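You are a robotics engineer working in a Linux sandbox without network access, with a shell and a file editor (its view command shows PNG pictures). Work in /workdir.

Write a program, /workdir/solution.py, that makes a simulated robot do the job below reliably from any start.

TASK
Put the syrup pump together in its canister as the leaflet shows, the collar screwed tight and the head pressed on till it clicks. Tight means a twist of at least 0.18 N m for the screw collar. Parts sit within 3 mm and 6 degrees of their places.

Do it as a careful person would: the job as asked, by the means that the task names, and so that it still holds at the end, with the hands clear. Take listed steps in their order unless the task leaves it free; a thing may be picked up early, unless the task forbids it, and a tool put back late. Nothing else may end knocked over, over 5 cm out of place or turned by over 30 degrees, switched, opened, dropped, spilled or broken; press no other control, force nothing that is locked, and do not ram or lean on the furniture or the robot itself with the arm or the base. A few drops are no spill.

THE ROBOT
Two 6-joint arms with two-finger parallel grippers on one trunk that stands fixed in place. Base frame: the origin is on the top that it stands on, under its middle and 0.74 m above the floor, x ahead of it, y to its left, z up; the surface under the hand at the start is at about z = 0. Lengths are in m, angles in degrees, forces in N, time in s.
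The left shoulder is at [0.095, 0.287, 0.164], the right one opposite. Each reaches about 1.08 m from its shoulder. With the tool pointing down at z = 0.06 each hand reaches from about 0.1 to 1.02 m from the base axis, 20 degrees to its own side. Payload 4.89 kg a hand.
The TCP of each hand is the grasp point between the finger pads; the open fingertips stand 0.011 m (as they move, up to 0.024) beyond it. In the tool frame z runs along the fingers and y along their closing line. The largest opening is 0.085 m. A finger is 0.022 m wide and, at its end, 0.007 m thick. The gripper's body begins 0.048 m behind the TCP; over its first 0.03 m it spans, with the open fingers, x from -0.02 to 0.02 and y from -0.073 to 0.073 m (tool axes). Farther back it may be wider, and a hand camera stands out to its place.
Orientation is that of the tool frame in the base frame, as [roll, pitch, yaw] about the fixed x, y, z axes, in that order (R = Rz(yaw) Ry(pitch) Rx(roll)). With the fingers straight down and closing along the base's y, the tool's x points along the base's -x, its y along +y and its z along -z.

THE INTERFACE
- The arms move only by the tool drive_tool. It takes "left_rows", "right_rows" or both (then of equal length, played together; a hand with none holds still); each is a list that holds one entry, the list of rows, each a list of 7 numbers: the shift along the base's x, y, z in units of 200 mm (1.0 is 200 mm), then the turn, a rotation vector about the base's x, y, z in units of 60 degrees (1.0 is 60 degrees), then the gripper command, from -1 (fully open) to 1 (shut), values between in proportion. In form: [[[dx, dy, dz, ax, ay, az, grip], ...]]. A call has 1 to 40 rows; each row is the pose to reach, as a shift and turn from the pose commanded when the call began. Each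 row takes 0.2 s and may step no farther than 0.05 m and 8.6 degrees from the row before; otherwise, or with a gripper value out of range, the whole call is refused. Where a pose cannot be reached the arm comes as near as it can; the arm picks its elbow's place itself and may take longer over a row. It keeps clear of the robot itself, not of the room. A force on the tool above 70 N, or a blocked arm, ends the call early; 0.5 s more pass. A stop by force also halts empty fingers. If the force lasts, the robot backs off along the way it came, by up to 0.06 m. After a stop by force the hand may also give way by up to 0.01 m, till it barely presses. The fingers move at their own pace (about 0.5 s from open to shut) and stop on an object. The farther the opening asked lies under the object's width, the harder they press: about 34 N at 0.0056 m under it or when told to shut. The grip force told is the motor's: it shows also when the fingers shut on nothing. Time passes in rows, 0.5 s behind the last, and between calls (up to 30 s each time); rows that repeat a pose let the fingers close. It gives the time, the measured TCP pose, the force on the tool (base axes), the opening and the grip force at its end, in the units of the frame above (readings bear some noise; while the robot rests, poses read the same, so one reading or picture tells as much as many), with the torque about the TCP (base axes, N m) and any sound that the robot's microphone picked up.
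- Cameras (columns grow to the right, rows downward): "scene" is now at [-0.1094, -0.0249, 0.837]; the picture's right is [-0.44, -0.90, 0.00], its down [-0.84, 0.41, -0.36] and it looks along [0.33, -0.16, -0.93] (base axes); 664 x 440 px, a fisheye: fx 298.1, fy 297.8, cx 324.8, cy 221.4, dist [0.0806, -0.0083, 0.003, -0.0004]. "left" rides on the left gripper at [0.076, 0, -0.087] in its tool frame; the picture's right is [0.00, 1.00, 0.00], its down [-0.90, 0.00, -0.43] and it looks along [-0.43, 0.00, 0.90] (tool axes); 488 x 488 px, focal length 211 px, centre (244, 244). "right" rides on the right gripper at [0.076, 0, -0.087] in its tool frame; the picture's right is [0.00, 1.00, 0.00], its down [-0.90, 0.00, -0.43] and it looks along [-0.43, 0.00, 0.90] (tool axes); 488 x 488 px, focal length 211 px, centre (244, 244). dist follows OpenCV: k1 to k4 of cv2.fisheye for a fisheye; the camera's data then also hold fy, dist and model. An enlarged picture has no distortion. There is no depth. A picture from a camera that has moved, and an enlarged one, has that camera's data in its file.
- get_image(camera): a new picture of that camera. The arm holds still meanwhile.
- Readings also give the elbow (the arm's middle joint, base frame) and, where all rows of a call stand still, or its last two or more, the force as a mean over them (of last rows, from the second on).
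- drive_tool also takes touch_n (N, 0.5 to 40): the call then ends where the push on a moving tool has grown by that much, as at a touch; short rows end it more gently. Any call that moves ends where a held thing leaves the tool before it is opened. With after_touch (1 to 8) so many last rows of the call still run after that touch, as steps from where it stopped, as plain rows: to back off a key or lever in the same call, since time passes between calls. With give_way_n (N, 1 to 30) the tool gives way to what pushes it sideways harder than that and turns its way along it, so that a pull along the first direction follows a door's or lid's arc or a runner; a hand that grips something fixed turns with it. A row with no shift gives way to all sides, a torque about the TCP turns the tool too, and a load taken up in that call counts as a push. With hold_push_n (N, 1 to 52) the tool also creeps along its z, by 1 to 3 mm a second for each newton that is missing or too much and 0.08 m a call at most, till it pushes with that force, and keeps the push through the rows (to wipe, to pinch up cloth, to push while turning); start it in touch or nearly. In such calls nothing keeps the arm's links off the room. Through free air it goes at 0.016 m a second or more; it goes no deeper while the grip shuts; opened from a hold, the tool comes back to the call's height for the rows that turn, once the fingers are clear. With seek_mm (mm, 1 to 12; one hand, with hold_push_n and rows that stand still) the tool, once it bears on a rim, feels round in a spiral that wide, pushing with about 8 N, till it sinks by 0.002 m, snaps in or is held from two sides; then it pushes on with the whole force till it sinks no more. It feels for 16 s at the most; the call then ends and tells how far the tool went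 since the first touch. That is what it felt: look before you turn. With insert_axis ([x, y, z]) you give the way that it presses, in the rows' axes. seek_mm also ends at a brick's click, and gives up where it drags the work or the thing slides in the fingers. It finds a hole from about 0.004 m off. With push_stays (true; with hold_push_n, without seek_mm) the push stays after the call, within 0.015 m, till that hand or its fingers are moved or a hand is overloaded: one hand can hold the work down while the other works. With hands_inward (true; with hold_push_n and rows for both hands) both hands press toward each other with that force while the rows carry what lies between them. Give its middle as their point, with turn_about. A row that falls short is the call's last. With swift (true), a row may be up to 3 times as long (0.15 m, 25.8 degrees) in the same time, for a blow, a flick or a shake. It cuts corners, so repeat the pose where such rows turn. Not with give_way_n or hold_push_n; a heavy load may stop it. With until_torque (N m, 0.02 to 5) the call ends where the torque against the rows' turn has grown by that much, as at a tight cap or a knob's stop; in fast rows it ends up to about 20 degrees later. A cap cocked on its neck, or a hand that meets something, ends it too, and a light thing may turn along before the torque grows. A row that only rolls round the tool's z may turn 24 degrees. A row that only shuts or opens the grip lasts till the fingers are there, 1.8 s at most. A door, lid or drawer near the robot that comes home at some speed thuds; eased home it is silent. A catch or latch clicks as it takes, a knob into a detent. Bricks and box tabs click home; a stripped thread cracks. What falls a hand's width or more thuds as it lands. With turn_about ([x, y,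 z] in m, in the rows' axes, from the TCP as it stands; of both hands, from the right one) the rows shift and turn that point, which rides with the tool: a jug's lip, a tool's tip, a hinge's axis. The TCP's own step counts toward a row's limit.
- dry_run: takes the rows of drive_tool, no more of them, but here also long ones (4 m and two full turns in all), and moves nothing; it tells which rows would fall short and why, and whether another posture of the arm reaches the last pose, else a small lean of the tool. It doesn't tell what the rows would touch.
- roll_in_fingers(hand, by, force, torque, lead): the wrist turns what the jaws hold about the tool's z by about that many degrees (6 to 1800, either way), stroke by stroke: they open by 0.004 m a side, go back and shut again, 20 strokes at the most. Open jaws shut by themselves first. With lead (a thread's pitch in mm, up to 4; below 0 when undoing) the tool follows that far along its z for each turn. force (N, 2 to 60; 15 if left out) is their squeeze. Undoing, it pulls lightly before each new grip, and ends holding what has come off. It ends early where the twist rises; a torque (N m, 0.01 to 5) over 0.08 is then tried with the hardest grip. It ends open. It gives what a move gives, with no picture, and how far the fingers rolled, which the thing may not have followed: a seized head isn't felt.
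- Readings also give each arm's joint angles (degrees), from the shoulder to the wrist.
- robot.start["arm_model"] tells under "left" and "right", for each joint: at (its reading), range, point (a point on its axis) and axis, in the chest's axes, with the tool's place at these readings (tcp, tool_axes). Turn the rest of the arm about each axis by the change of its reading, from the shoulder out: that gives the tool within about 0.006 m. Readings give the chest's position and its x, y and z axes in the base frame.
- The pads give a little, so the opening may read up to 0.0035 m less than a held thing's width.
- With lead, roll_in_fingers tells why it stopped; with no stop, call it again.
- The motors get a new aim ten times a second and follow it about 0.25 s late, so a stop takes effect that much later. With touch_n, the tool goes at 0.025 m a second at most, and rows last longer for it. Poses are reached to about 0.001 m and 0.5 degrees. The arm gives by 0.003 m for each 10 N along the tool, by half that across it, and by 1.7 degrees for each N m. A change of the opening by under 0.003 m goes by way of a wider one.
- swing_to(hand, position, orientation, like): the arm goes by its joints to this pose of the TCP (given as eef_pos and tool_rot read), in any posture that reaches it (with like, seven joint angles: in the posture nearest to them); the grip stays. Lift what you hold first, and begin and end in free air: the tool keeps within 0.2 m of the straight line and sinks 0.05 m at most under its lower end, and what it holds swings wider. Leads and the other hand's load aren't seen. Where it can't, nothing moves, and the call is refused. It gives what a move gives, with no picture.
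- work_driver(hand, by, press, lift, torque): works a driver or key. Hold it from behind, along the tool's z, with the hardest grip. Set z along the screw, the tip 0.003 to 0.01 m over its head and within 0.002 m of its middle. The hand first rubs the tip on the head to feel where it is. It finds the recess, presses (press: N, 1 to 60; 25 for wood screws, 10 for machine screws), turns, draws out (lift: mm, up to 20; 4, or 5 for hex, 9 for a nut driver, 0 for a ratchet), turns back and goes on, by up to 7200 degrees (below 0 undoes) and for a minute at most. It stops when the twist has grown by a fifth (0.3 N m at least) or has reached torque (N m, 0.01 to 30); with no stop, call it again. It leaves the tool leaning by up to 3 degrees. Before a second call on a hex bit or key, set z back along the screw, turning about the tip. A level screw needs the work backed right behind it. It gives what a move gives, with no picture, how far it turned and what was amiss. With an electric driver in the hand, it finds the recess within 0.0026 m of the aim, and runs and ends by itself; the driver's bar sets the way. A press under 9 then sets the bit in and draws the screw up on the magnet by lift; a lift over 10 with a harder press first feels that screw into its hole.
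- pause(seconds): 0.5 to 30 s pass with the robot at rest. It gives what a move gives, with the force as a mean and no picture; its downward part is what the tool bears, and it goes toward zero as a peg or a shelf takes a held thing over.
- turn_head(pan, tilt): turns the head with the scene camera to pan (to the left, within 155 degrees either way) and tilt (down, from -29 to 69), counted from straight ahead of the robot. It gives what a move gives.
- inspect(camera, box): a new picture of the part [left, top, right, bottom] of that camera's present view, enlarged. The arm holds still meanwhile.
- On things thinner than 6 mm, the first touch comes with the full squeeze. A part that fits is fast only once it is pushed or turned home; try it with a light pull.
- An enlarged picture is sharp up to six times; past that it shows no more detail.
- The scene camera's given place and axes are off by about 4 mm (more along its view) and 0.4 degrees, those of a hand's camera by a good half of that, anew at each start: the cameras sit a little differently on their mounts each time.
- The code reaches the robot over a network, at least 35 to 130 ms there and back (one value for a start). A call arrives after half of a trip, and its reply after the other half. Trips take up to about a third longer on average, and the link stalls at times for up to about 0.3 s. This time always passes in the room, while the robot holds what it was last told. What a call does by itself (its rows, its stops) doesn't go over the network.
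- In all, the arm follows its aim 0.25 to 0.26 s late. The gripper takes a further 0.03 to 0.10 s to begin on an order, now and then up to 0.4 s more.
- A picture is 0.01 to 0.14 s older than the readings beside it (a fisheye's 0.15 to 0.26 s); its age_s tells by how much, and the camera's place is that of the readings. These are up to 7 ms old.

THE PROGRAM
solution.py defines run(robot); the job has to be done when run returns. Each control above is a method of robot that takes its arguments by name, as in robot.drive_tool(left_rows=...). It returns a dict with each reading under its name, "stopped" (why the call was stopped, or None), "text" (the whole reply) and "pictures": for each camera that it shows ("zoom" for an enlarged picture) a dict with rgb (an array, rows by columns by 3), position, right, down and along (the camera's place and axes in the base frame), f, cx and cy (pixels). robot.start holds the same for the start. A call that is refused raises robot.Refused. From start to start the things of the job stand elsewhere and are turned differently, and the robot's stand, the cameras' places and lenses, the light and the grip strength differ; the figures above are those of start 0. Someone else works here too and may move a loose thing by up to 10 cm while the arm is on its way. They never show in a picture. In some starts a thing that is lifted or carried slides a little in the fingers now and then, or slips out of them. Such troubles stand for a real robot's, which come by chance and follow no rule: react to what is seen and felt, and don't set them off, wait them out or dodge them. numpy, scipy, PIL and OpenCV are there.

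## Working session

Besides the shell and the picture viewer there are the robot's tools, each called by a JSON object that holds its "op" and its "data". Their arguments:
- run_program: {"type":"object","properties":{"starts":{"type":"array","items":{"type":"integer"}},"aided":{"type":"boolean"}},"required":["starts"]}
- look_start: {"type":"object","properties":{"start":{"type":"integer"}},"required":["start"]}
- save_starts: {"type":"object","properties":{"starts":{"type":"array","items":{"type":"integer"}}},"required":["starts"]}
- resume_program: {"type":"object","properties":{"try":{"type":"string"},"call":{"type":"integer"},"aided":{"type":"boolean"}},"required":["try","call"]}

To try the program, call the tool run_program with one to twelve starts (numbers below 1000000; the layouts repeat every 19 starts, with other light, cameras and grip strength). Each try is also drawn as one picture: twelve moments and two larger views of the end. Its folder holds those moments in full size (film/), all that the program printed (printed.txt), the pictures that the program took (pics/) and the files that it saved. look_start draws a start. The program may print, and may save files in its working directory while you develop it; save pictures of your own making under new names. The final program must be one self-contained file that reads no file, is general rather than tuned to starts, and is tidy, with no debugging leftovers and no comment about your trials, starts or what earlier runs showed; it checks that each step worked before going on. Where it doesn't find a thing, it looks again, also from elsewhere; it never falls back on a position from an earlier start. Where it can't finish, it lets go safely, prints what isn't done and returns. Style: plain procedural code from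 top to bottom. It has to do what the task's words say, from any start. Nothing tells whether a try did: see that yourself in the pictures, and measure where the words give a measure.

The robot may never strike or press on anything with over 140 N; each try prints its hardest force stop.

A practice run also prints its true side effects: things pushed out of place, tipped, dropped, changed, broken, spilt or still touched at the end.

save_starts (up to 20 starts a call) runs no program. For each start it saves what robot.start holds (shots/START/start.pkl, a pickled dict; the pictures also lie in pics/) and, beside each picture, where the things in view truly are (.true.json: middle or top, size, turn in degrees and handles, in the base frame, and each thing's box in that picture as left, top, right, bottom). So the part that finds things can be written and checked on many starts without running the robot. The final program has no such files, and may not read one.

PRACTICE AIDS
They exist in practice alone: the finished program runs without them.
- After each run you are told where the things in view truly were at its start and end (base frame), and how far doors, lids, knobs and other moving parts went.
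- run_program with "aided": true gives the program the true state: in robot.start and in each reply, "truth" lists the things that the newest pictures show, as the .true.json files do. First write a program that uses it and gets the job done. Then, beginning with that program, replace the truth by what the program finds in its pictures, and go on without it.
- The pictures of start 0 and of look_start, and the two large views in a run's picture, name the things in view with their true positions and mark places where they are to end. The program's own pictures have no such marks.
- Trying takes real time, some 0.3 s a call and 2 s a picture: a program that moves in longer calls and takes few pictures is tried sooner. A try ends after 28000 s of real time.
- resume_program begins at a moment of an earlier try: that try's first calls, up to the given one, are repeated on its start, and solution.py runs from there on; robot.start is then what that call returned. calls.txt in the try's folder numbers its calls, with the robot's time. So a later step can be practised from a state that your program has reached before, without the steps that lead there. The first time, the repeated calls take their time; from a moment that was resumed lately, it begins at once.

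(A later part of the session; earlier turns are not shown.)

View /workdir/runs/059_start177/film.png

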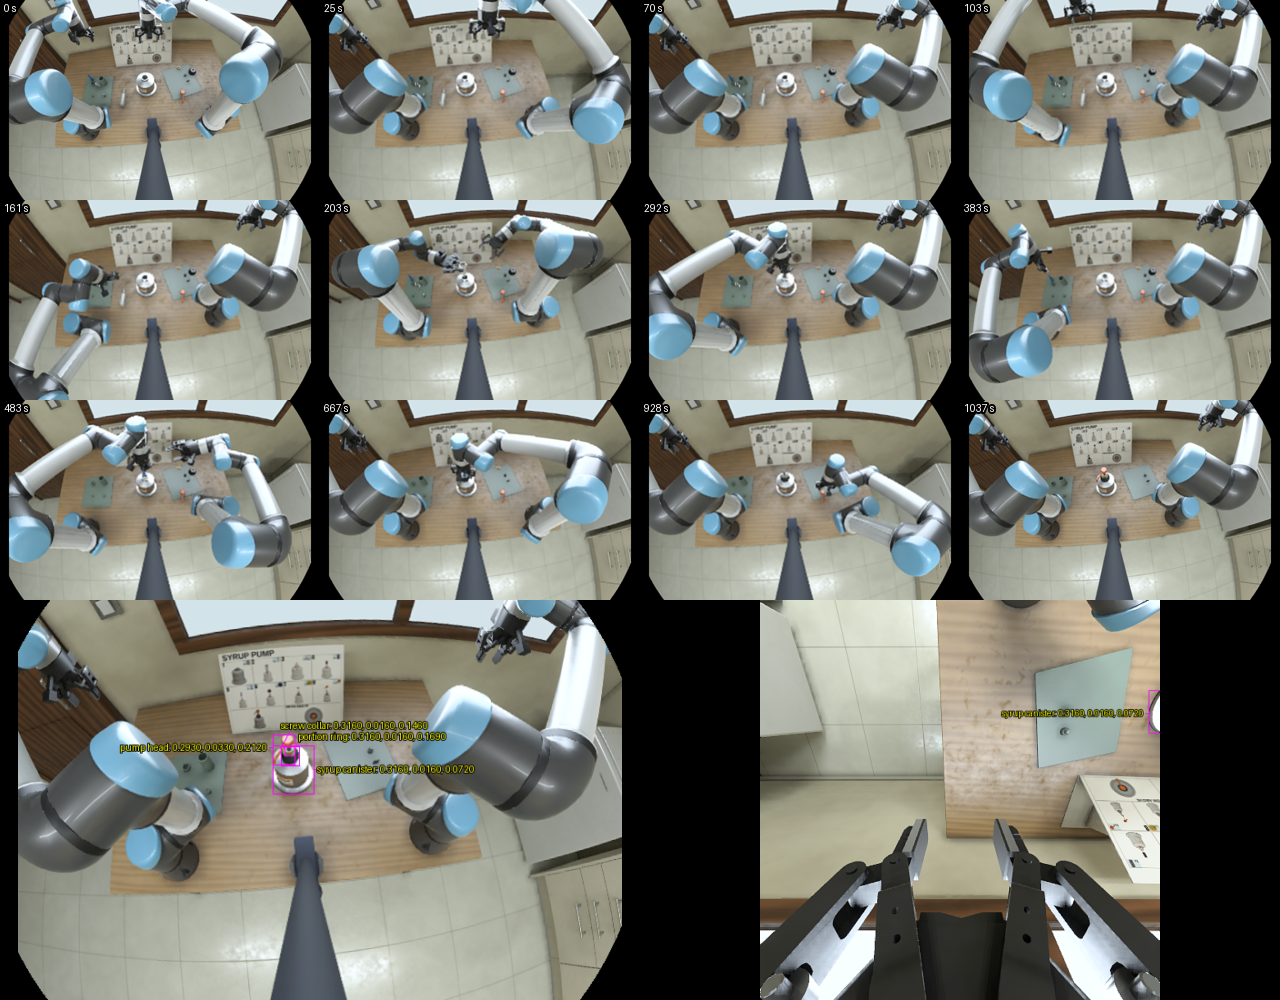

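```bash
cd /workdir && cat src/k_build.py
```

```text
# ---------------------------------------------------------------- building

# How far above its seat a part rests before it is screwed or pressed home.
LOOSE = {"collar": 0.0135, "head": 0.007}
THREAD_PITCH, TIGHT, PRESS = 3, 0.18, 24


def press(cell, hand, depth, most):
    """Press down in short steps, to this depth or force at the most; tells whether a click came."""
    clicked = False
    for _ in range(int(depth / 0.0015)):
        reply = drive(cell, hand, shifted(tool_pose(cell, hand), -0.0015 * UP))
        clicked = clicked or "snap" in reply["text"] or "click" in reply["text"]
        if reply[hand + "_force"][2] > (PRESS / 2 if clicked else most):
            break
    return clicked


def lower_in(cell, hand):
    """Aim the hovering part at the pump and lower it by feel; tells whether it went all the way."""
    check_canister(cell, *SIDE)
    target, top = pump_top(cell)
    views = [look(cell, camera, top - 0.01 * UP, 0.08) for camera in SIDE]
    place, _ = fit(target, cell.places[target], views, all_but(cell, target), reaches=[0.004, 0.002, 0.001, 0.001],
                   freedom=[0.002, 0.002, 0.001, 1, 1, 1])
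    entry = apply(place, height_of(target) * UP)
    measure_load(cell, hand)
    name, in_hand = cell.held[hand]
    rotation = (tool_pose(cell, hand) @ in_hand)[:3, :3]
    rotation = turn_onto(rotation[:, 2], UP) @ rotation
    if name == "head":
        rotation = cell.places["canister"][:3, :3]
    low, guided = release_height(cell, name, in_hand, opening_now(cell, hand)), top[2] - GUIDED[name]
    feet = [entry + 0.015 * UP, entry + 0.005 * UP, [*entry[:2], max(guided, low)],
            [*top[:2], max(guided - 0.004, low)], [*top[:2], low]]
    goals = pose(rotation, feet) @ np.linalg.inv(in_hand)
    glide(cell, hand, goals[0], 0.005)
    for k, goal in enumerate(goals[1:]):
        if glide(cell, hand, goal, 0.002, touch_n=4)["stopped"]:
            break
        if k == 0:
            settle(cell, hand, goal)
    deep = max(low + 0.008, guided - 0.03, SEAT[name] + LOOSE.get(name, 0) + 0.003)
    if (tool_pose(cell, hand) @ in_hand)[2, 3] > deep:
        drive(cell, hand, [tool_pose(cell, hand)] * 2, hold_push_n=4, seek_mm=4, insert_axis=[0, 0, -1])
    return (tool_pose(cell, hand) @ in_hand)[2, 3] < deep


def press_on(cell, hand, way):
    """Set the held head square on the stem, its spout over the label, and press till it clicks."""
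    for _ in range(4):
        views = measure_load(cell, hand)
        spout = apply(tool_pose(cell, hand) @ cell.held[hand][1], [[0.04, 0, 0.024], [0.066, 0, 0.022]])
        watch_load(cell, hand, spout, way, tool_pose(cell, OTHER[hand])[:3, 2])
        measure_load(cell, hand, views)
        in_hand = cell.held[hand][1]
        place = tool_pose(cell, hand) @ in_hand
        square_on = pose(cell.places["canister"][:3, :3], place[:3, 3])
        glide(cell, hand, square_on @ np.linalg.inv(in_hand), 0.002)
        if np.linalg.norm(rotation_between(place, square_on)) < 2.5:
            break
    if press(cell, hand, 0.02, PRESS):
        cell.fastened.add("head")


def put_in(cell):
    """Carry the held part to the pump, lower it in and let it go; gives the hand that did so."""
    for _ in range(3):
        (hand, (name, in_hand)), = cell.held.items()
        way = plan_insertion(cell, hand, name, in_hand, opening_now(cell, hand))
        if way is None:
            hand_over(cell, hand)
            continue
        park(cell, OTHER[hand])
        travel(cell, hand, way[0])
        watch_load(cell, hand, pump_top(cell)[1] + np.outer([0, HOVER, HOVER + 0.4 * height_of(name)], UP), way)
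        if lower_in(cell, hand):
            if name == "head":
                press_on(cell, hand, way)
            let_go(cell, hand)
            cell.places[name] = shifted(seat_of(cell, name), LOOSE.get(name, 0) * UP)
            rise(cell, hand, cell.places[name][2, 3] + height_of(name))
            rise(cell, hand)
            return hand
        rise(cell, hand)
    put_down(cell, *cell.held)
    raise RuntimeError(f"the {name} did not go in")


def over_pump(cell, hand, height):
    """Bring a hand down the pump's axis from above, till its TCP is at this height."""
    choices = cell.places["canister"] @ pose(turn(UP, np.arange(0, 360, 10)) @ POINT_DOWN, height * UP)
    goal = choices[np.nan_to_num(np.abs(joints_for(hand, choices)[:, 5]), nan=360).argmin()]
    park(cell, OTHER[hand])
    travel(cell, hand, backed(goal, 0.29 - height))
    check_canister(cell, hand)
    goal[:2, 3] = cell.places["canister"][:2, 3]
    if glide(cell, hand, goal, 0.004, touch_n=5)["stopped"] and tool_pose(cell, hand)[2, 3] > goal[2, 3] + 0.003:
        raise RuntimeError("the fingers met something above the pump")
    settle(cell, hand, goal)


def last_turn(cell, hand):
    """Turn the collar on by a few degrees with the hardest grip; gives the twist that it takes."""
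    width, twists = set_opening(cell, hand, 0), []
    while len(twists) < 6 and max(twists, default=0) < 2 * TIGHT:
        twists.append(drive(cell, hand, [tool_pose(cell, hand) @ pose(turn(UP, 1))] * 3)[hand + "_ft_torque"][2])
    set_opening(cell, hand, width + SPARE + 0.004)
    return max(twists)


def tighten_collar(cell, hand):
    """Screw the collar down, gripping it as low as the plunger's stem lets the hand come.

    The squeeze is so light that the fingers slip before the canister would turn along."""
    set_opening(cell, hand, grips_of("collar")[0].width + SPARE + 0.004)
    over_pump(cell, hand, SEAT["plunger"] + height_of("plunger") - 0.045)
    for _ in range(5):
        if call(cell, "roll_in_fingers", hand=hand, by=1800, force=6, torque=1.6 * TIGHT, lead=THREAD_PITCH)["stopped"]:
            break
    twist = last_turn(cell, hand)
    rise(cell, hand)
    if twist < 1.3 * TIGHT:
        raise RuntimeError("the collar did not come tight")
    print(f"The collar is tightened to {twist:.2f} N m.")
    cell.fastened.add("collar")


def press_head(cell, hand):
    """Press the head home with the shut fingertips."""
    set_opening(cell, hand, 0)
    over_pump(cell, hand, cell.places["head"][2, 3] + height_of("head") + fingertip(0) + 0.005)
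    if press(cell, hand, 0.035, 2 * PRESS):
        cell.fastened.add("head")
    rise(cell, hand, 0.25)


def off_seat(cell, name):
    """How far a part is from its seat: sideways, upward and in degrees."""
    place, seat = cell.places[name], seat_of(cell, name)
    shift = middle_of(name, place) - middle_of(name, seat)
    tilt = min(angle_between(one[:3, 2], UP) for one in same_places(name, place))
    return np.hypot(*shift[:2]), shift[2], np.linalg.norm(rotation_between(seat, place)) if name == "head" else tilt


def is_on_pump(cell, name, above):
    if name not in cell.places:
        return False
    sideways, upward, degrees = off_seat(cell, name)
    return sideways < 0.004 and -0.003 < upward < above + 0.003 and degrees < 6


def find_on_pump(cell, hand, name):
    place = look_at_pump(cell, hand, name)
    if place is None:
        cell.places.pop(name, None)
        raise RuntimeError(f"the {name} does not show in the pump")
    cell.places[name] = place


def straighten_head(cell, hand):
    """The plunger has some play and may stay leaning: then grip the head again and set it upright."""
    for _ in range(3):
        sideways, _, degrees = off_seat(cell, "head")
        plan = plan_pick(cell, "head", [hand]) if sideways > 0.0018 or degrees > 4 else None
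        if plan is None:
            return
        take_hold(cell, hand, "head", *plan[1:])
        glide(cell, hand, seat_of(cell, "head") @ np.linalg.inv(cell.held[hand][1]), 0.001)
        cell.places["head"] = let_go(cell, hand)
        rise(cell, hand, 0.25)
        find_on_pump(cell, hand, "head")


def build_in(cell, name):
    """One try at a step of the leaflet, going on from however things stand."""
    hand = nearer_hand(cell, "canister")
    if name == "head":
        find_label(cell)
    if name not in cell.fastened and not is_on_pump(cell, name, LOOSE.get(name, 0)):
        if not cell.held:
            pick_up(cell, name)
        hand = put_in(cell)
    if name == "collar" and name not in cell.fastened:
        tighten_collar(cell, hand)
    if name == "head" and name not in cell.fastened:
        press_head(cell, hand)
    find_on_pump(cell, hand, name)
    if "head" in cell.fastened:
        straighten_head(cell, hand)
    if not is_on_pump(cell, name, 0):
        if is_on_pump(cell, name, LOOSE.get(name, 0)):
            cell.fastened.discard(name)
        raise RuntimeError(f"the {name} does not sit in its place")
    cell.built.append(name)


def take_stock(cell):
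    """After trouble: get the hands clear and find everything again."""
    call(cell, "pause", seconds=1)
    cell.held = {hand: load for hand, load in cell.held.items() if load[0] not in cell.fastened}
    for hand in SIDE:
        if hand not in cell.held and cell.asked[hand] == 0:
            set_opening(cell, hand, max(cell.held_width[hand], opening_now(cell, hand)) + SPARE)
        rise(cell, hand, 0.25)
    in_hands = [name for name, _ in cell.held.values()]
    survey(cell, [name for name in MATERIAL if name not in cell.built[1:] + in_hands], ["leaflet", "canister"])
    name = list(SEAT)[len(cell.built)]
    if name in cell.handled and not in_hands:
        place = look_at_pump(cell, "right", name)
        if place is not None:
            cell.places[name] = place


def persist(cell, step, *arguments):
    """Do a step; where it goes wrong, take stock and try again."""
    for attempt in range(12):
        try:
            if attempt:
                take_stock(cell)
            return step(cell, *arguments)
        except (RuntimeError, ValueError, cv2.error) as trouble:
            print(f"Trouble: {trouble}.")
        if cell.bumps > 1:
            raise RuntimeError("something unseen is in the arms' way")
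    raise RuntimeError("the step failed again and again")


def clear_hands(cell):
    for hand in SIDE:
        rise(cell, hand, 0.25)
    for hand in list(cell.held):
        put_down(cell, hand)
    for hand in SIDE:
        park(cell, hand)


def run(robot):
    cell = SimpleNamespace(robot=robot, readings=dict(robot.start), places={}, bumps=0, cornered=set(), farthest_part=0.0,
                           far=max(robot.start[hand + "_eef_pos"][0] for hand in SIDE) + 0.06,
                           built=["canister"], handled=set(), fastened=set(), missed_grips=[],
                           ruled_out={name: [] for name in MATERIAL},
                           held={}, held_width=dict.fromkeys(SIDE, 0.0), asked=dict.fromkeys(SIDE, FULL_OPENING),
                           gains={}, mount={}, mount_error=dict.fromkeys(SIDE, np.eye(4)))
    for hand in SIDE:
        cell.mount[hand] = np.linalg.inv(tool_pose(cell, hand)) @ camera_pose(robot.start["pictures"][hand])
    try:
        for hand in SIDE:
            draw_back(cell, hand)
        persist(cell, survey, ["leaflet", "canister"], ["leaflet", "canister"])
        for hand in ("right", "left"):
            persist(cell, calibrate, hand)
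        cell.places = {name: cell.places[name] for name in ("leaflet", "canister")}
        persist(cell, survey, list(MATERIAL), ["leaflet", "canister"])
        for name in PARTS:
            persist(cell, build_in, name)
        sideways, upward, degrees = off_seat(cell, "head")
        off = 1000 * np.hypot(sideways, upward)
        print(f"The pump is put together; its head sits {off:.1f} mm and {degrees:.1f} degrees off.")
    except RuntimeError as trouble:
        print(f"Giving up, as {trouble}. Not done: {', '.join(list(SEAT)[len(cell.built):])}.")
    try:
        clear_hands(cell)
    except RuntimeError as trouble:
        print(f"The hands could not be parked: {trouble}.")
```

```bash
cd /workdir && cat src/j_grip.py; sed -n 325,390p solution.py
```

```text
# ---------------------------------------------------------------- gripping

# Where a part may be held, the best first: (a round piece's axis, the place along it, the width there,
# how far the fingertips reach past the axis).
AXIS, SPOUT = np.eye(4), pose(turn([0, 1, 0], 92.7), 0.021 * UP)
HOLDS = {"barrel": [(AXIS, 0.098, 0.029, 0.01), (AXIS, 0.066, 0.029, 0.008), (AXIS, 0.125, 0.029, 0.004),
                    (AXIS, 0.026, 0.01, 0.004)],
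         "ball": [(AXIS, 0.007, 0.014, 0.0032)],
         "spring": [(AXIS, 0.034, 0.02, 0.006), (AXIS, 0.034, 0.02, 0.0035)],
         "plunger": [(AXIS, 0.06, 0.012, 0.004), (AXIS, 0.04, 0.012, 0.005), (AXIS, 0.007, 0.022, 0.006)],
         "collar": [(AXIS, 0.01, 0.0535, 0.005), (AXIS, 0.012, 0.0535, 0.003)],
         "ring": [(AXIS, 0.007, 0.025, 0.004), (AXIS, 0.009, 0.025, 0.002)],
         "head": [(AXIS, 0.02, 0.0355, 0.008), (AXIS, 0.005, 0.022, 0.005), (SPOUT, 0.045, 0.0086, 0.004)]}
# How far a part's foot has to be under the pump's top for the pump to guide it.
GUIDED = {"barrel": 0.06, "ball": -0.004, "spring": 0.012, "plunger": 0.012, "collar": 0.04, "ring": 0.02, "head": 0.01}
SPARE, STANDOFF, HOVER, NUDGE = 0.012, 0.04, 0.03, 0.07


@lru_cache(maxsize=None)
def grips_of(name):
    """The ways to hold a part, each with the tool's pose in the part's frame."""
    grips = []
    for rank, (axis, along, width, depth) in enumerate(HOLDS[name]):
        spheres, hold = hand_spheres(width), axis @ pose(position=along * UP)
        for tilt, aside in product(range(-165, 181, 15), (0, -0.006, 0.006) if width < 0.028 else (0,)):
            rotations = leaning(tilt, np.arange(0, 360, 10), 0)
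            for tool in hold @ pose(rotations) @ pose(position=[aside, 0, depth - fingertip(width)]):
                if (rod_distance(apply(tool, spheres[:, :3]), RODS[name]) - spheres[:, 3]).min() > -0.001:
                    spout_aside = (1 - tool[0, 0]) / 2 + 4 * tool[0, 1] ** 2 if name == "head" else 0
                    cost = 2 * rank + abs(tilt) / 30 + 500 * abs(aside) + spout_aside
                    grips.append(SimpleNamespace(tool=tool, hold=hold, width=width, tilt=tilt, cost=cost))
    return grips


def release_height(cell, name, in_hand, width):
    """How low the part's foot can be brought before the hand would meet the pump."""
    spheres = np.vstack([hand_spheres(width), hand_spheres(width + SPARE)])
    centres = apply(np.linalg.inv(in_hand), spheres[:, :3])
    rods = np.vstack([placed_rods(pose(position=SEAT[part] * UP), RODS[part]) for part in cell.built])
    for height in np.arange(rods[:, 5].max() + 0.01, SEAT[name] - 0.004, -0.001):
        if (rod_distance(centres + height * UP, rods) - spheres[:, 3]).min() < 0.0025:
            break
    return height + cell.places["canister"][2, 3]


def plan_insertion(cell, hand, name, in_hand, width):
    """The tool's poses at hovering, letting go and drawing back, for the part's best turn on the pump; or None."""
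    low, top = release_height(cell, name, in_hand, width), pump_top(cell)[1]
    pads = apply(np.linalg.inv(in_hand), (fingertip(width) - 0.006) * UP)
    if low > top[2] - GUIDED[name] or np.hypot(*pads[:2]) > 0.02:
        return None
    at_hand, other, choices = hand_spheres(width + SPARE), parked_arm(OTHER[hand]), []
    for yaw in [0] if name == "head" else range(0, 360, 15):
        rotation = cell.places["canister"][:3, :3] @ turn(UP, yaw)
        hover, lowest = pose(rotation, [top + HOVER * UP, [*top[:2], low]]) @ np.linalg.inv(in_hand)
        way = np.array([hover, lowest, backed(lowest, STANDOFF), backed(hover, STANDOFF)])
        joints = joints_for(hand, way)
        gap = arm_gap(cell, hand, joints, at_hand, other)
        if gap > 0.015 and np.ptp(joints, axis=0).max() < 60:
            gap = min(gap, room_gap(cell, carried_spheres(way, at_hand), [name, *cell.built]).min())
            margin = min((joints - JOINT_LOW).min(), (JOINT_HIGH - joints).min())
            if gap > 0.015:
                choices.append((1000 * min(gap, 0.05) + min(margin, 30) - abs(joints[0, 5]) / 30, way))
    return max(choices, key=lambda one: one[0], default=(0, None))[1]


def same_places(name, place):
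    """The spring and the ring are the same either way up."""
    flipped = place @ pose(turn([1, 0, 0], 180), height_of(name) * UP)
    return [place, flipped] if name in ("spring", "ring") else [place]


def held_as(name, grip, in_hand):
    """A part's pose in the hand once the pads have centred it; the ball's axis is taken along the fingers."""
    hold = in_hand @ grip.hold
    rotation = POINT_DOWN if name == "ball" else turn_onto(hold[:3, 2], hold[:3, 2] * [1, 0, 1]) @ hold[:3, :3]
    return pose(rotation, hold[:3, 3] * [1, 0, 1]) @ np.linalg.inv(grip.hold)


def plan_pick(cell, name, hands):
    """The best (hand, place, grip) to pick a part up, or None; grips that allow no insertion come last."""
    choices, rods = [], solids(cell.places, [name])[0]
    for place in same_places(name, cell.places[name]):
        for grip in grips_of(name):
            tool = place @ grip.tool
            lean = angle_between(tool[:3, 2], -UP)
            if lean > 50 or abs(tool[2, 1]) > 0.45:
                continue
            way = np.vstack([backed(tool, np.linspace(0, STANDOFF, 5)), shifted(tool, np.outer([0.015, 0.03, 0.06], UP))])
            shut_gap = room_gap(cell, carried_spheres(way[:1], hand_spheres(grip.width)), [name]).min()
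            gap = min(room_gap(cell, carried_spheres(way, hand_spheres(grip.width + SPARE)), [name]).min(), shut_gap + 0.001)
            if gap > 0:
                cost = grip.cost + lean / 40 + 10 * abs(tool[2, 1]) + 0.012 / (gap + 0.001) + 3000 * max(0.002 - shut_gap, 0)
                cost += 3 * sum(np.allclose(tool, missed, atol=[0.3, 0.3, 0.2, 0.015]) for missed in cell.missed_grips)
                cost += 4 * (rods_hide(apply(place, probes(name)), eye_pose(cell, "left", way[4])[:3, 3], rods).mean() > 0.4)
                for hand in hands:
                    joints = joints_for(hand, way)
                    if np.ptp(joints, axis=0).max() < 45:
                        margin = min((joints - JOINT_LOW).min(), (JOINT_HIGH - joints).min())
                        choices.append((cost + 10 / (margin + 1) - 3 * SIDE[hand] * tool[1, 3], hand, place, grip, joints))
    reserves, fits, parked = {}, {}, {hand: parked_arm(OTHER[hand]) for hand in hands}
    for _, hand, place, grip, joints in sorted(choices, key=lambda one: one[0]):
        gap = arm_gap(cell, hand, joints[[0, 4, -1]], hand_spheres(grip.width + SPARE), parked[hand])
        if gap > 0.003:
            kind = (hand, grip.cost, grip.tilt, id(grip) if name == "head" else 0)
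            if kind not in fits:
                in_hand = held_as(name, grip, np.linalg.inv(grip.tool))
                fits[kind] = plan_insertion(cell, hand, name, in_hand, grip.width) is not None
            if fits[kind] and gap > 0.02:
                return hand, place, grip
            reserves.setdefault((fits[kind], round(min(gap, 0.02) / 0.005)), (hand, place, grip))
    return reserves[max(reserves)] if reserves else None


def plan_nudge(cell, name):
    """A hand and its poses (over the start, start, end, over the end) to push a part into the open."""
    body, at_hand = load_spheres(name, cell.places[name]), hand_spheres(0)
    middle, floor = body[:, :3].mean(0), apply(cell.places[name], load_rims(name))[:, 2].min()
    headings = []
    for heading in range(0, 360, 10):
        shifts = pose(position=np.outer(np.linspace(0, NUDGE, 8), turn(UP, heading)[:, 0]))
        gaps = room_gap(cell, carried_spheres(shifts, body), [name])
        above = np.insert(apply(shifts[-1], middle + np.outer([0.02, 0.09], UP)), 3, 0, axis=1)
        if gaps.min() > gaps[0] - 0.002:
            headings.append((room_gap(cell, above[:, None], [name]).sum(), heading))
    for (_, heading), lean, aside in product(sorted(headings, reverse=True), (10, 25, 40), (0, -0.005, 0.005)):
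        ahead, left, _ = turn(UP, heading).T
        behind = middle + aside * left + (((body[:, :3] - middle) @ ahead - body[:, 3]).min() - 0.016) * ahead
        for bearing, roll in product(range(0, 360, 30), range(0, 360, 90)):
            start = backed(pose(leaning(lean, bearing, heading + roll - bearing), behind), fingertip(0))
            start[2, 3] += floor + 0.003 - (apply(start, at_hand[:, :3])[:, 2] - at_hand[:, 3]).min()
            stroke = shifted(start, np.outer(np.linspace(0, NUDGE, 8), ahead))
            way = np.array([backed(start, STANDOFF), *stroke, backed(stroke[-1], STANDOFF)])
            swept = carried_spheres(way, at_hand)
            if room_gap(cell, swept[:2]).min() > 0.001 and room_gap(cell, swept, [name]).min() > 0.001:
                for hand in SIDE:
                    joints, other = joints_for(hand, way), parked_arm(OTHER[hand])
                    if np.ptp(joints, axis=0).max() < 45 and arm_gap(cell, hand, joints, at_hand, other) > 0.01:
                        return hand, way[[0, 1, -2, -1]]
    raise RuntimeError(f"there is no room to grip the {name}")


def nudge(cell, name):
    """Push a part that lies too close to something out into the open, with the shut fingertips."""
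    hand, way = plan_nudge(cell, name)
    park(cell, OTHER[hand])
    set_opening(cell, hand, 0)
    travel(cell, hand, way[0])
    if not glide(cell, hand, way[1], 0.003, touch_n=4)["stopped"]:
        glide(cell, hand, way[2], 0.003, touch_n=4)
    glide(cell, hand, backed(tool_pose(cell, hand), STANDOFF), 0.008)


def take_hold(cell, hand, name, place, grip):
    """Approach a part, make sure that it is still there and shut the fingers on it."""
    goal = place @ grip.tool
    set_opening(cell, hand, grip.width + SPARE)
    travel(cell, hand, backed(goal, STANDOFF))
    view = picture_of(cell, hand, name, place)
    seen, sureness = find_at(cell, name, [view], place)
    sight = unit(middle_of(name, place) - view["eye"][:3, 3])
    if sureness < 0.5 * SURE or np.linalg.norm(np.cross(middle_of(name, seen) - middle_of(name, place), sight)) > 0.005:
        if sureness < SURE:
            rule_out(cell, name, place)
        raise RuntimeError(f"the {name} is not where it was")
    settle(cell, hand, backed(goal, STANDOFF), within=0.0007)
    if glide(cell, hand, goal, 0.003, touch_n=5)["stopped"] and np.linalg.norm((tool_pose(cell, hand) - goal)[:3, 3]) > 0.003:
        glide(cell, hand, backed(goal, STANDOFF))
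        raise RuntimeError(f"the fingers met something on their way to the {name}")
    settle(cell, hand, goal)
    width = set_opening(cell, hand, 0)
    cell.places.pop(name, None)
    if not -0.004 < width - grip.width < 0.0025:
        set_opening(cell, hand, max(width, grip.width) + SPARE)
        glide(cell, hand, backed(goal, STANDOFF))
        if width < 0.003:
            rule_out(cell, name, place)
        raise RuntimeError(f"the fingers missed the {name}")
    cell.held[hand], cell.held_width[hand] = (name, held_as(name, grip, np.linalg.inv(tool_pose(cell, hand)) @ place)), width
    cell.handled.add(name)


def let_go(cell, hand):
    """Open the fingers a little and draw them back; gives the place where the part was left."""
    place = tool_pose(cell, hand) @ cell.held.pop(hand)[1]
    set_opening(cell, hand, cell.held_width[hand] + SPARE + 0.004)
    glide(cell, hand, backed(tool_pose(cell, hand), STANDOFF), 0.008)
    return place


def nearer_hand(cell, name):
    return "left" if cell.places[name][1, 3] > 0 else "right"


def pick_up(cell, name):
    if name not in cell.places:
        cell.ruled_out[name].clear()
        raise RuntimeError(f"the {name} was not found")
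    plan = plan_pick(cell, name, SIDE)
    hand = plan[0] if plan else nearer_hand(cell, name)
    park(cell, OTHER[hand])
    locate(cell, hand, name)
    check_canister(cell, hand)
    plan = plan_pick(cell, name, [hand]) or plan_pick(cell, name, [OTHER[hand]])
    if plan is None:
        nudge(cell, name)
        raise RuntimeError(f"the {name} had to be pushed free")
    hand, place, grip = plan
    park(cell, OTHER[hand])
    cell.missed_grips.append(place @ grip.tool)
    take_hold(cell, hand, name, place, grip)
    cell.missed_grips.pop()
    glide(cell, hand, shifted(tool_pose(cell, hand), 0.03 * UP), 0.008)
    rise(cell, hand)


def watch_load(cell, hand, points, way, unlike=UP):
    """Bring the other hand's camera to see the points, out of this hand's way and as near its closing line as may be."""
    closing = tool_pose(cell, hand)[:3, 1]
    swept = np.vstack([body_spheres(hand, joints, hand_spheres(FULL_OPENING)) for joints in joints_for(hand, way)])
    for least, most in ((0.65, 0.9), (0.4, 0.65), (0, 0.4)):
        def suits(goal):
            return least <= abs(goal[:3, 2] @ closing) < most and angle_between(goal[:3, 2], unlike) > 40

        if go_to_see(cell, OTHER[hand], points, [0.26, 0.32, 0.38], [60, 70, 50, 40], cell.built, suits, swept):
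            return


def measure_load(cell, hand, earlier=()):
    """See with both cameras how the part lies in the fingers; gives the pictures.

    A part may slide and turn between the pads, and the head, held by its rim, may also cock sideways.
    The spring's slanting coils can pass for a tilt, so it takes clearer signs there."""
    name, in_hand = cell.held[hand]
    if name == "ball":
        return []
    tool, others = tool_pose(cell, hand), all_but(cell, name)
    axes, views = tool[:3, :3], [*earlier, *(picture_of(cell, camera, name, tool @ in_hand) for camera in SIDE)]
    play, gain = 6 if name == "head" else 0.5, 0.15 if name == "spring" else 0.025
    cocked = np.outer(np.radians([0, -play, play]), [0, 0, 0, *axes[:, 0]])
    place, agreed = fit(name, tool @ in_hand, views, others, [0.0015, 0.001], [0.001] * 3 + [0.3] * 3)
    for slide, tilt in ((0.003, 4), (0.008, 12), (0.003, 4)):
        slid = home_in(name, place, views, others, [slide, 0.0004 * play, slide, play, tilt, play], axes)[0]
        for guess in [*moved(place, cocked, tool[:3, 3]), slid]:
            found = fit(name, guess, views, others, [0.003, 0.002, 0.001, 0.001], [0.002] * 3 + [play, 3, play], axes)
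            if found[1] > agreed + gain:
                place, agreed = found
    cell.held[hand] = (name, np.linalg.inv(tool) @ place)
    return views


def plan_handover(cell, giver):
    """A pose of the giving hand in free air, and a grip of the other hand that allows the insertion; or None."""
    (name, in_hand), taker = cell.held[giver], OTHER[giver]
    lean, bearing, roll = [values.ravel() for values in np.meshgrid(range(30, 106, 15), range(0, 360, 20), range(0, 360, 30))]
    rotations = leaning(lean, bearing, roll)
    offers = pose(rotations, [0.4, 0, 0.36] - rotations @ middle_of(name, in_hand))
    giving, giving_hand = joints_for(giver, offers), hand_spheres(opening_now(cell, giver) + SPARE)
    choices = []
    for grip in grips_of(name):
        if abs(grip.tilt) <= 90:
            way = backed(in_hand @ grip.tool, np.linspace(0, STANDOFF, 3))
            gap = sphere_gap(np.vstack(carried_spheres(way, hand_spheres(grip.width + SPARE))), giving_hand)
            if gap > 0.003:
                choices.append((grip.cost + 0.012 / gap, grip))
    for _, grip in sorted(choices, key=lambda one: one[0]):
        taking, taking_hand = joints_for(taker, offers @ in_hand @ grip.tool), hand_spheres(grip.width + SPARE)
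        joints = np.stack([giving, taking, joints_for(giver, backed(offers, 2 * STANDOFF)),
                           joints_for(taker, backed(offers @ in_hand @ grip.tool, STANDOFF))])
        margins = np.nan_to_num(np.minimum(joints - JOINT_LOW, JOINT_HIGH - joints).min((0, 2)))
        if margins.max() < 8 or plan_insertion(cell, taker, name, np.linalg.inv(grip.tool), grip.width) is None:
            continue
        for k in np.argsort(-margins)[:(margins > 8).sum()]:
            links = [np.concatenate(arm_chain(hand, one[k])[1], axis=1)[0] for hand, one in ((giver, giving), (taker, taking))]
            if min(free_gap(cell, giver, joints[0::2, k], giving_hand, links[1]),
                   free_gap(cell, taker, joints[1::2, k], taking_hand, links[0])) > 0.025:
                return offers[k], grip
    return None


def hand_over(cell, giver):
    """Pass a part that is held the wrong way round to the other hand."""
    name, taker = cell.held[giver][0], OTHER[giver]
    plan = plan_handover(cell, giver)
    if plan is None:
        put_down(cell, giver)
        raise RuntimeError(f"the {name} could not be put in as it was held")
    offer, grip = plan
    park(cell, taker)
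    travel(cell, giver, offer)
    watch_load(cell, giver, load_spheres(name, offer @ cell.held[giver][1])[:, :3], offer)
    measure_load(cell, giver)
    take_hold(cell, taker, name, tool_pose(cell, giver) @ cell.held[giver][1], grip)
    let_go(cell, giver)
    glide(cell, giver, backed(tool_pose(cell, giver), STANDOFF))
    park(cell, giver)


def put_down(cell, hand):
    """Set the held part down on the freest spot of the table."""
    name, in_hand = cell.held[hand]
    at_hand = hand_and_load(cell, hand)
    x, y, yaw = [values.ravel() for values in np.meshgrid(np.arange(0.2, 0.5, 0.03), np.arange(-0.1, 0.4, 0.03), [-90, 0, 90])]
    reach = max(apply(in_hand, load_rims(name))[:, 2].max(), fingertip(opening_now(cell, hand)))
    spots = pose(turn(UP, yaw) @ POINT_DOWN, np.column_stack([x, SIDE[hand] * y, np.full(len(x), reach + TABLE)]))
    spheres, (rods, boxes) = carried_spheres(spots, at_hand), solids(cell.places)
    gaps = [(np.minimum(rod_distance(one[:, :3], rods), box_distance(one[:, :3], boxes)) - one[:, 3]).min() for one in spheres]
    park(cell, OTHER[hand])
    for spot in spots[np.argsort(gaps)[::-1]]:
        if arm_gap(cell, hand, joints_for(hand, backed(spot, np.array([0, STANDOFF]))), at_hand) > 0.02:
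            travel(cell, hand, backed(spot, STANDOFF))
            glide(cell, hand, spot, 0.002, touch_n=3)
            cell.places[name] = let_go(cell, hand)
            rise(cell, hand)
            return
    raise RuntimeError(f"there is no room to put the {name} down")
    """Each link of the fingers as (end, end, half width, half thickness) in the tool frame."""
    y, z = opening / 2, fingertip(opening)
    knuckle = (0.056 + 0.08 * opening, -0.063 - 0.28 * opening)
    links = [((y + 0.0037, z - 0.0037), (y + 0.0037, z - 0.036), 0.011, 0.0037),
             ((y + 0.0085, z - 0.0115), (y + 0.0085, z - 0.04), 0.009, 0.0052),
             ((y + 0.0075, z - 0.0445), (y + 0.0255, z - 0.051), 0.014, 0.0065),
             ((y + 0.0255, z - 0.051), knuckle, 0.014, 0.0065),
             (knuckle, (0.03, -0.0835), 0.014, 0.007),
             ((y + 0.0075, z - 0.0445), (0.0132, -0.0775), 0.0195, 0.0065)]
    return [(np.array([0, side * a[0], a[1]]), np.array([0, side * b[0], b[1]]), wide, thick)
            for side in (-1, 1) for a, b, wide, thick in links]


@lru_cache(maxsize=None)
def hand_spheres(opening):
    spheres = [[0, 0, -0.13, 0.042], [0.083, 0, -0.1, 0.026], [0.055, 0, -0.112, 0.018]]
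    for side in (-1, 1):
        spheres += [[0, side * 0.008, -0.098, 0.04], [0, side * 0.012, -0.07, 0.022],
                    [-0.042, side * 0.015, -0.088, 0.02], [-0.042, side * 0.015, -0.108, 0.02]]
    for a, b, wide, thick in finger_links(opening):
        for x in np.linspace(0.7 * thick - wide, wide - 0.7 * thick, int(1.2 * wide / thick) + 1):
            spheres += [[x, *point[1:], thick] for point in np.linspace(a, b, int(np.linalg.norm(b - a) / 0.008) + 2)]
    return np.array(spheres)


def hand_boxes(opening):
    boxes = [box([-0.01, 0, -0.115], [0.048, 0.04, 0.038]), box([0, 0, -0.07], [0.02, 0.035, 0.02]),
             box([0.085, 0, -0.107], [0.018, 0.018, 0.011], turn([0, 1, 0], -25))]
    for a, b, wide, thick in finger_links(opening):
        axes = np.column_stack([[1, 0, 0], np.cross(unit(b - a), [1, 0, 0]), unit(b - a)])
        boxes.append(box((a + b) / 2, [wide, thick, np.linalg.norm(b - a) / 2 + thick], axes))
    return np.vstack(boxes)


def carried_spheres(poses, spheres):
    centres = spheres[:, :3] @ np.swapaxes(poses[:, :3, :3], 1, 2) + poses[:, None, :3, 3]
    return np.concatenate([centres, np.broadcast_to(spheres[:, 3:], centres.shape[:2] + (1,))], axis=2)


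def sphere_gap(a, b):
    return (cdist(a[:, :3], b[:, :3]) - a[:, 3:] - b[:, 3]).min()


# ---------------------------------------------------------------- moving

FULL_OPENING = 0.085
JOINT_WEIGHT = np.array([1.5, 1.5, 1.2, 0.8, 0.8, 0.5])
SELF_MARGIN = 0.01
PARKED = {hand: pose(POINT_DOWN, [0.42, 0.55 * side, 0.42]) for hand, side in SIDE.items()}


def call(cell, control, **arguments):
    """Use a control of the robot, keep its readings and notice a part that has left the fingers."""
    try:
        reply = getattr(cell.robot, control)(**arguments)
    except cell.robot.Refused as refusal:
        raise RuntimeError(f"{control} was refused: {refusal}") from refusal
    cell.readings.update(reply)
    for hand in list(cell.held):
        told = f"({hand} hand): the held thing left" in (reply["stopped"] or "")
        if told or cell.readings[hand + "_width"] < cell.held_width[hand] - 0.005:
            raise RuntimeError(f"the {cell.held.pop(hand)[0]} slipped out of the fingers")
    return reply


def tool_pose(cell, hand):
```

{"op": "run_program", "data": {"starts": [179,180,219,182,183,184,185,186,187,197]}}

```text
start 179: the program ran to its end; ended at 1082 s after 534 calls; force stops 0; side effects: none; picture: runs/060_start179/film.png
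truly, at the start (base frame, m): syrup canister middle [0.344, 0.003, 0.072], turned -106.0 degrees; pump barrel middle [0.322, 0.213, 0.022], turned 94.0 degrees; valve ball middle [0.268, 0.244, 0.027], turned -86.0 degrees; steel spring middle [0.194, 0.227, 0.029], turned -86.0 degrees; pump plunger middle [0.244, 0.328, 0.046], turned -33.0 degrees; portion ring middle [0.217, -0.231, 0.015], turned 118.0 degrees; screw collar middle [0.199, -0.372, 0.025], turned 49.0 degrees; pump head middle [0.399, -0.355, 0.023], turned 161.0 degrees; leaflet middle [0.562, 0.036, 0.133], turned -88.0 degrees; parts board middle [0.304, 0.307, 0.042], turned -86.0 degrees
truly, at the end (base frame, m): syrup canister middle [0.343, 0.003, 0.072], turned -106.0 degrees; pump barrel middle [0.343, 0.003, 0.093], turned -102.0 degrees; valve ball middle [0.343, 0.003, 0.085], turned 138.0 degrees; pump plunger middle [0.344, 0.003, 0.172], turned -27.0 degrees; portion ring middle [0.343, 0.003, 0.169], turned -1.0 degrees; screw collar middle [0.343, 0.003, 0.146], turned 27.0 degrees; pump head middle [0.316, 0.011, 0.212], turned -106.0 degrees
The collar is tightened to 0.65 N m.
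Trouble: the ring is not where it was.
Trouble: the ring slipped out of the fingers.
The pump is put together; its head sits 0.8 mm and 1.6 degrees off.

start 180: the program ran to its end; ended at 1016 s after 505 calls; force stops 0; side effects: none; picture: runs/060_start180/film.png
truly, at the start (base frame, m): syrup canister middle [0.378, -0.051, 0.072], turned 135.0 degrees; pump barrel middle [0.249, 0.262, 0.023], turned 5.0 degrees; valve ball middle [0.318, 0.147, 0.027], turned -88.0 degrees; steel spring middle [0.237, 0.032, 0.021], turned -63.0 degrees; pump plunger middle [0.333, 0.188, 0.046], turned -164.0 degrees; portion ring middle [0.432, -0.414, 0.015], turned -126.0 degrees; screw collar middle [0.339, -0.219, 0.017], turned 124.0 degrees; pump head middle [0.388, -0.534, 0.018], turned -6.0 degrees; leaflet middle [0.631, -0.131, 0.133], turned -89.0 degrees; parts board middle [0.356, 0.208, 0.042], turned -88.0 degrees
truly, at the end (base frame, m): syrup canister middle [0.377, -0.051, 0.072], turned 133.0 degrees; pump barrel middle [0.378, -0.052, 0.093], turned -63.0 degrees; valve ball middle [0.379, -0.051, 0.085], turned -53.0 degrees; pump plunger middle [0.378, -0.051, 0.172], turned -20.0 degrees; portion ring middle [0.377, -0.052, 0.169], turned 85.0 degrees; screw collar middle [0.377, -0.051, 0.146], turned -57.0 degrees; pump head middle [0.399, -0.032, 0.212], turned 133.0 degrees; parts board middle [0.341, -0.411, 0.017], turned -75.0 degrees
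Trouble: the collar is not where it was.
The collar is tightened to 0.54 N m.
Trouble: the ring is not where it was.
The pump is put together; its head sits 0.3 mm and 1.0 degrees off.

start 219: the program ran to its end; ended at 970 s after 449 calls; force stops 0; side effects: none; picture: runs/060_start219/film.png
truly, at the start (base frame, m): syrup canister middle [0.279, -0.047, 0.072], turned 102.0 degrees; pump barrel middle [0.358, -0.179, 0.015], turned 31.0 degrees; steel spring middle [0.147, 0.128, 0.029], turned 136.0 degrees; pump plunger middle [0.345, 0.334, 0.046], turned 85.0 degrees; portion ring middle [0.394, -0.041, 0.007], turned 89.0 degrees; screw collar middle [0.213, -0.423, 0.025], turned -64.0 degrees; pump head middle [0.202, -0.188, 0.015], turned 88.0 degrees; leaflet middle [0.556, -0.151, 0.133], turned -93.0 degrees; parts board middle [0.248, 0.218, 0.042], turned -80.0 degrees
truly, at the end (base frame, m): syrup canister middle [0.279, -0.048, 0.072], turned 102.0 degrees; pump barrel middle [0.279, -0.047, 0.093], turned 126.0 degrees; pump plunger middle [0.279, -0.048, 0.172], turned 91.0 degrees; portion ring middle [0.279, -0.048, 0.169], turned -4.0 degrees; screw collar middle [0.279, -0.048, 0.146], turned -88.0 degrees; pump head middle [0.307, -0.042, 0.212], turned 102.0 degrees
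The collar is tightened to 0.46 N m.
The pump is put together; its head sits 0.3 mm and 0.8 degrees off.

start 182: the program ran to its end; ended at 883 s after 421 calls; force stops 0; side effects: none; picture: runs/060_start182/film.png
truly, at the start (base frame, m): syrup canister middle [0.313, -0.03, 0.072], turned 46.0 degrees; pump barrel middle [0.364, 0.18, 0.023], turned -170.0 degrees; steel spring middle [0.409, 0.3, 0.029], turned 89.0 degrees; pump plunger middle [0.174, 0.219, 0.009], turned -91.0 degrees; portion ring middle [0.263, -0.213, 0.015], turned -98.0 degrees; screw collar middle [0.376, -0.227, 0.025], turned -115.0 degrees; pump head middle [0.286, -0.346, 0.023], turned 174.0 degrees; leaflet middle [0.609, -0.012, 0.133], turned -92.0 degrees; parts board middle [0.35, 0.195, 0.042], turned -91.0 degrees; parts board middle [0.352, -0.295, 0.017], turned -88.0 degrees
truly, at the end (base frame, m): syrup canister middle [0.312, -0.031, 0.072], turned 42.0 degrees; pump barrel middle [0.312, -0.031, 0.093], turned -52.0 degrees; steel spring middle [0.311, -0.03, 0.113], turned -3.0 degrees; pump plunger middle [0.312, -0.03, 0.172], turned 151.0 degrees; portion ring middle [0.312, -0.031, 0.169], turned -84.0 degrees; screw collar middle [0.312, -0.031, 0.146], turned 2.0 degrees; pump head middle [0.332, -0.052, 0.212], turned 42.0 degrees
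The collar is tightened to 0.67 N m.
The pump is put together; its head sits 0.3 mm and 1.1 degrees off.

start 183: the program ran to its end; ended at 888 s after 429 calls; force stops 0; side effects: none; picture: runs/060_start183/film.png
truly, at the start (base frame, m): syrup canister middle [0.296, -0.026, 0.072], turned 111.0 degrees; pump barrel middle [0.217, 0.155, 0.023], turned 62.0 degrees; valve ball middle [0.281, 0.164, 0.027], turned -94.0 degrees; steel spring middle [0.428, 0.245, 0.029], turned -47.0 degrees; pump plunger middle [0.422, 0.305, 0.046], turned 170.0 degrees; portion ring middle [0.376, -0.251, 0.015], turned -3.0 degrees; screw collar middle [0.2, -0.277, 0.021], turned -63.0 degrees; pump head middle [0.266, -0.203, 0.017], turned -163.0 degrees; leaflet middle [0.607, -0.059, 0.133], turned -87.0 degrees; parts board middle [0.325, 0.221, 0.042], turned -94.0 degrees; parts board middle [0.348, -0.34, 0.017], turned -82.0 degrees
truly, at the end (base frame, m): syrup canister middle [0.295, -0.026, 0.072], turned 108.0 degrees; pump barrel middle [0.295, -0.026, 0.093], turned -140.0 degrees; valve ball middle [0.296, -0.025, 0.085], turned -92.0 degrees; steel spring middle [0.296, -0.026, 0.113], turned -54.0 degrees; pump plunger middle [0.295, -0.026, 0.172], turned -101.0 degrees; portion ring middle [0.295, -0.026, 0.169], turned 56.0 degrees; screw collar middle [0.295, -0.026, 0.146], turned 131.0 degrees; pump head middle [0.323, -0.016, 0.212], turned 109.0 degrees
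The collar is tightened to 0.46 N m.
The pump is put together; its head sits 0.7 mm and 0.8 degrees off.

start 184: the program ran to its end; ended at 857 s after 409 calls; force stops 0; side effects: none; picture: runs/060_start184/film.png
truly, at the start (base frame, m): syrup canister middle [0.347, -0.041, 0.072], turned 15.0 degrees; pump barrel middle [0.452, 0.269, 0.022], turned 178.0 degrees; steel spring middle [0.41, 0.372, 0.029], turned -155.0 degrees; pump plunger middle [0.279, 0.125, 0.038], turned -166.0 degrees; portion ring middle [0.379, -0.367, 0.015], turned -117.0 degrees; screw collar middle [0.297, -0.196, 0.025], turned 104.0 degrees; pump head middle [0.231, -0.341, 0.023], turned -64.0 degrees; leaflet middle [0.607, -0.018, 0.133], turned -92.0 degrees; parts board middle [0.366, 0.285, 0.042], turned -90.0 degrees; parts board middle [0.338, -0.278, 0.017], turned -87.0 degrees
truly, at the end (base frame, m): syrup canister middle [0.347, -0.042, 0.072], turned 15.0 degrees; pump barrel middle [0.347, -0.042, 0.093], turned -13.0 degrees; steel spring middle [0.347, -0.041, 0.113], turned -51.0 degrees; pump plunger middle [0.347, -0.042, 0.172], turned -112.0 degrees; portion ring middle [0.347, -0.042, 0.169], turned -149.0 degrees; screw collar middle [0.347, -0.042, 0.146], turned -32.0 degrees; pump head middle [0.354, -0.07, 0.212], turned 14.0 degrees
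The collar is tightened to 0.54 N m.
The pump is put together; its head sits 0.7 mm and 1.3 degrees off.

start 185: the program ran to its end; ended at 881 s after 404 calls; force stops 0; side effects: none; picture: runs/060_start185/film.png
truly, at the start (base frame, m): syrup canister middle [0.374, -0.066, 0.072], turned 128.0 degrees; pump barrel middle [0.318, 0.275, 0.023], turned -127.0 degrees; valve ball middle [0.281, 0.202, 0.027], turned -86.0 degrees; steel spring middle [0.208, 0.163, 0.029], turned -59.0 degrees; pump plunger middle [0.23, 0.091, 0.038], turned -82.0 degrees; portion ring middle [0.359, -0.194, 0.007], turned 22.0 degrees; screw collar middle [0.305, -0.29, 0.025], turned 44.0 degrees; pump head middle [0.216, -0.227, 0.015], turned 129.0 degrees; leaflet middle [0.625, -0.061, 0.133], turned -87.0 degrees; parts board middle [0.317, 0.265, 0.042], turned -86.0 degrees; parts board middle [0.303, -0.351, 0.017], turned -107.0 degrees
truly, at the end (base frame, m): syrup canister middle [0.374, -0.066, 0.072], turned 128.0 degrees; pump barrel middle [0.374, -0.066, 0.093], turned -73.0 degrees; valve ball middle [0.374, -0.065, 0.085], turned -129.0 degrees; pump plunger middle [0.373, -0.066, 0.172], turned -107.0 degrees; portion ring middle [0.373, -0.066, 0.169], turned 67.0 degrees; screw collar middle [0.374, -0.066, 0.146], turned -100.0 degrees; pump head middle [0.396, -0.048, 0.211], turned 129.0 degrees
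The collar is tightened to 0.38 N m.
The pump is put together; its head sits 0.3 mm and 1.2 degrees off.

start 186: the program ran to its end; ended at 1033 s after 537 calls; force stops 0; side effects: none; picture: runs/060_start186/film.png
truly, at the start (base frame, m): syrup canister middle [0.294, -0.075, 0.072], turned -174.0 degrees; pump barrel middle [0.233, 0.303, 0.022], turned -13.0 degrees; steel spring middle [0.301, 0.335, 0.029], turned 28.0 degrees; pump plunger middle [0.227, 0.213, 0.046], turned -61.0 degrees; portion ring middle [0.307, 0.056, 0.007], turned -28.0 degrees; screw collar middle [0.431, -0.342, 0.022], turned 3.0 degrees; leaflet middle [0.602, -0.026, 0.133], turned -95.0 degrees; parts board middle [0.299, -0.329, 0.017], turned -93.0 degrees; parts board middle [0.326, 0.239, 0.042], turned -103.0 degrees
truly, at the end (base frame, m): syrup canister middle [0.293, -0.075, 0.072], turned -174.0 degrees; pump plunger middle [0.294, -0.075, 0.172], turned 5.0 degrees; portion ring middle [0.294, -0.075, 0.169], turned -42.0 degrees; screw collar middle [0.293, -0.075, 0.146], turned -161.0 degrees; pump head middle [0.291, -0.046, 0.212], turned -174.0 degrees
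Trouble: the spring slipped out of the fingers.
Trouble: the collar slipped out of the fingers.
The collar is tightened to 0.45 N m.
The pump is put together; its head sits 0.5 mm and 1.1 degrees off.

start 187: the program ran to its end; ended at 870 s after 411 calls; force stops 0; side effects: none; picture: runs/060_start187/film.png
truly, at the start (base frame, m): syrup canister middle [0.388, -0.126, 0.072], turned 42.0 degrees; pump barrel middle [0.397, 0.237, 0.022], turned -170.0 degrees; steel spring middle [0.261, -0.046, 0.021], turned 57.0 degrees; pump plunger middle [0.331, 0.101, 0.046], turned 25.0 degrees; portion ring middle [0.482, -0.311, 0.007], turned -4.0 degrees; screw collar middle [0.223, -0.289, 0.017], turned 168.0 degrees; leaflet middle [0.618, -0.16, 0.133], turned -92.0 degrees; parts board middle [0.322, 0.148, 0.042], turned -79.0 degrees; parts board middle [0.304, -0.469, 0.017], turned -102.0 degrees
truly, at the end (base frame, m): syrup canister middle [0.388, -0.126, 0.072], turned 42.0 degrees; pump barrel middle [0.388, -0.126, 0.093], turned -49.0 degrees; pump plunger middle [0.388, -0.126, 0.172], turned 66.0 degrees; portion ring middle [0.388, -0.126, 0.169], turned 130.0 degrees; screw collar middle [0.388, -0.126, 0.146], turned 128.0 degrees; pump head middle [0.408, -0.148, 0.212], turned 42.0 degrees; parts board middle [0.304, -0.469, 0.017], turned -102.0 degrees
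The collar is tightened to 0.43 N m.
The pump is put together; its head sits 0.9 mm and 1.2 degrees off.

start 197: the program ran to its end; ended at 970 s after 486 calls; force stops 0; side effects: none; picture: runs/060_start197/film.png
truly, at the start (base frame, m): syrup canister middle [0.19, -0.062, 0.072], turned 171.0 degrees; pump barrel middle [0.207, 0.278, 0.023], turned -72.0 degrees; steel spring middle [0.398, 0.253, 0.029], turned 105.0 degrees; pump plunger middle [0.384, 0.191, 0.046], turned -129.0 degrees; portion ring middle [0.316, 0.018, 0.007], turned 7.0 degrees; screw collar middle [0.379, -0.172, 0.017], turned -119.0 degrees; pump head middle [0.333, -0.442, 0.023], turned 115.0 degrees; leaflet middle [0.568, -0.067, 0.133], turned -90.0 degrees; parts board middle [0.262, -0.364, 0.017], turned -100.0 degrees; parts board middle [0.301, 0.186, 0.042], turned -89.0 degrees
truly, at the end (base frame, m): syrup canister middle [0.19, -0.062, 0.072], turned 171.0 degrees; steel spring middle [0.19, -0.062, 0.113], turned -18.0 degrees; pump plunger middle [0.19, -0.061, 0.172], turned 154.0 degrees; portion ring middle [0.19, -0.061, 0.169], turned 19.0 degrees; screw collar middle [0.19, -0.062, 0.146], turned 76.0 degrees; pump head middle [0.195, -0.033, 0.212], turned 170.0 degrees
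The collar is tightened to 0.44 N m.
Trouble: the ring is not where it was.
The pump is put together; its head sits 0.3 mm and 1.6 degrees off.
```

```bash
cd /workdir && ls runs/060_start186 && sed -n '1,6p' runs/060_start186/calls.txt && ls runs/060_start186/pics | head -5 && grep -ciE "click|snap" runs/059_start*/calls.txt runs/060_start*/calls.txt; cmp solution.py old/solution_v7.py && echo same; grep -nE "open\(|imwrite|pickle|truth|np\.save|np\.load|TODO|debug|start [0-9]" solution.py; grep -n "print(" solution.py; python3 -m pyflakes solution.py 2>&1 | head
```

```text
calls.txt
film
film.png
pics
printed.txt
solution.py
1 1.8 s drive_tool
2 5.5 s drive_tool
3 6.9 s drive_tool
4 10.3 s drive_tool
5 12.8 s drive_tool
6 15.3 s drive_tool
000_left.json
000_left.png
000_right.json
000_right.png
000_scene.json
runs/059_start169/calls.txt:0
runs/059_start170/calls.txt:0
runs/059_start171/calls.txt:0
runs/059_start172/calls.txt:0
runs/059_start173/calls.txt:0
runs/059_start174/calls.txt:0
runs/059_start175/calls.txt:0
runs/059_start176/calls.txt:0
runs/059_start177/calls.txt:0
runs/059_start178/calls.txt:0
runs/060_start179/calls.txt:0
runs/060_start180/calls.txt:0
runs/060_start182/calls.txt:0
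runs/060_start183/calls.txt:0
runs/060_start184/calls.txt:0
runs/060_start185/calls.txt:0
runs/060_start186/calls.txt:0
runs/060_start187/calls.txt:0
runs/060_start197/calls.txt:0
runs/060_start219/calls.txt:0
same
1781:    print(f"The collar is tightened to {twist:.2f} N m.")
1879:            print(f"Trouble: {trouble}.")
1915:        print(f"The pump is put together; its head sits {off:.1f} mm and {degrees:.1f} degrees off.")
1917:        print(f"Giving up, as {trouble}. Not done: {', '.join(list(SEAT)[len(cell.built):])}.")
1921:        print(f"The hands could not be parked: {trouble}.")
python3.13: No module named pyflakes
```

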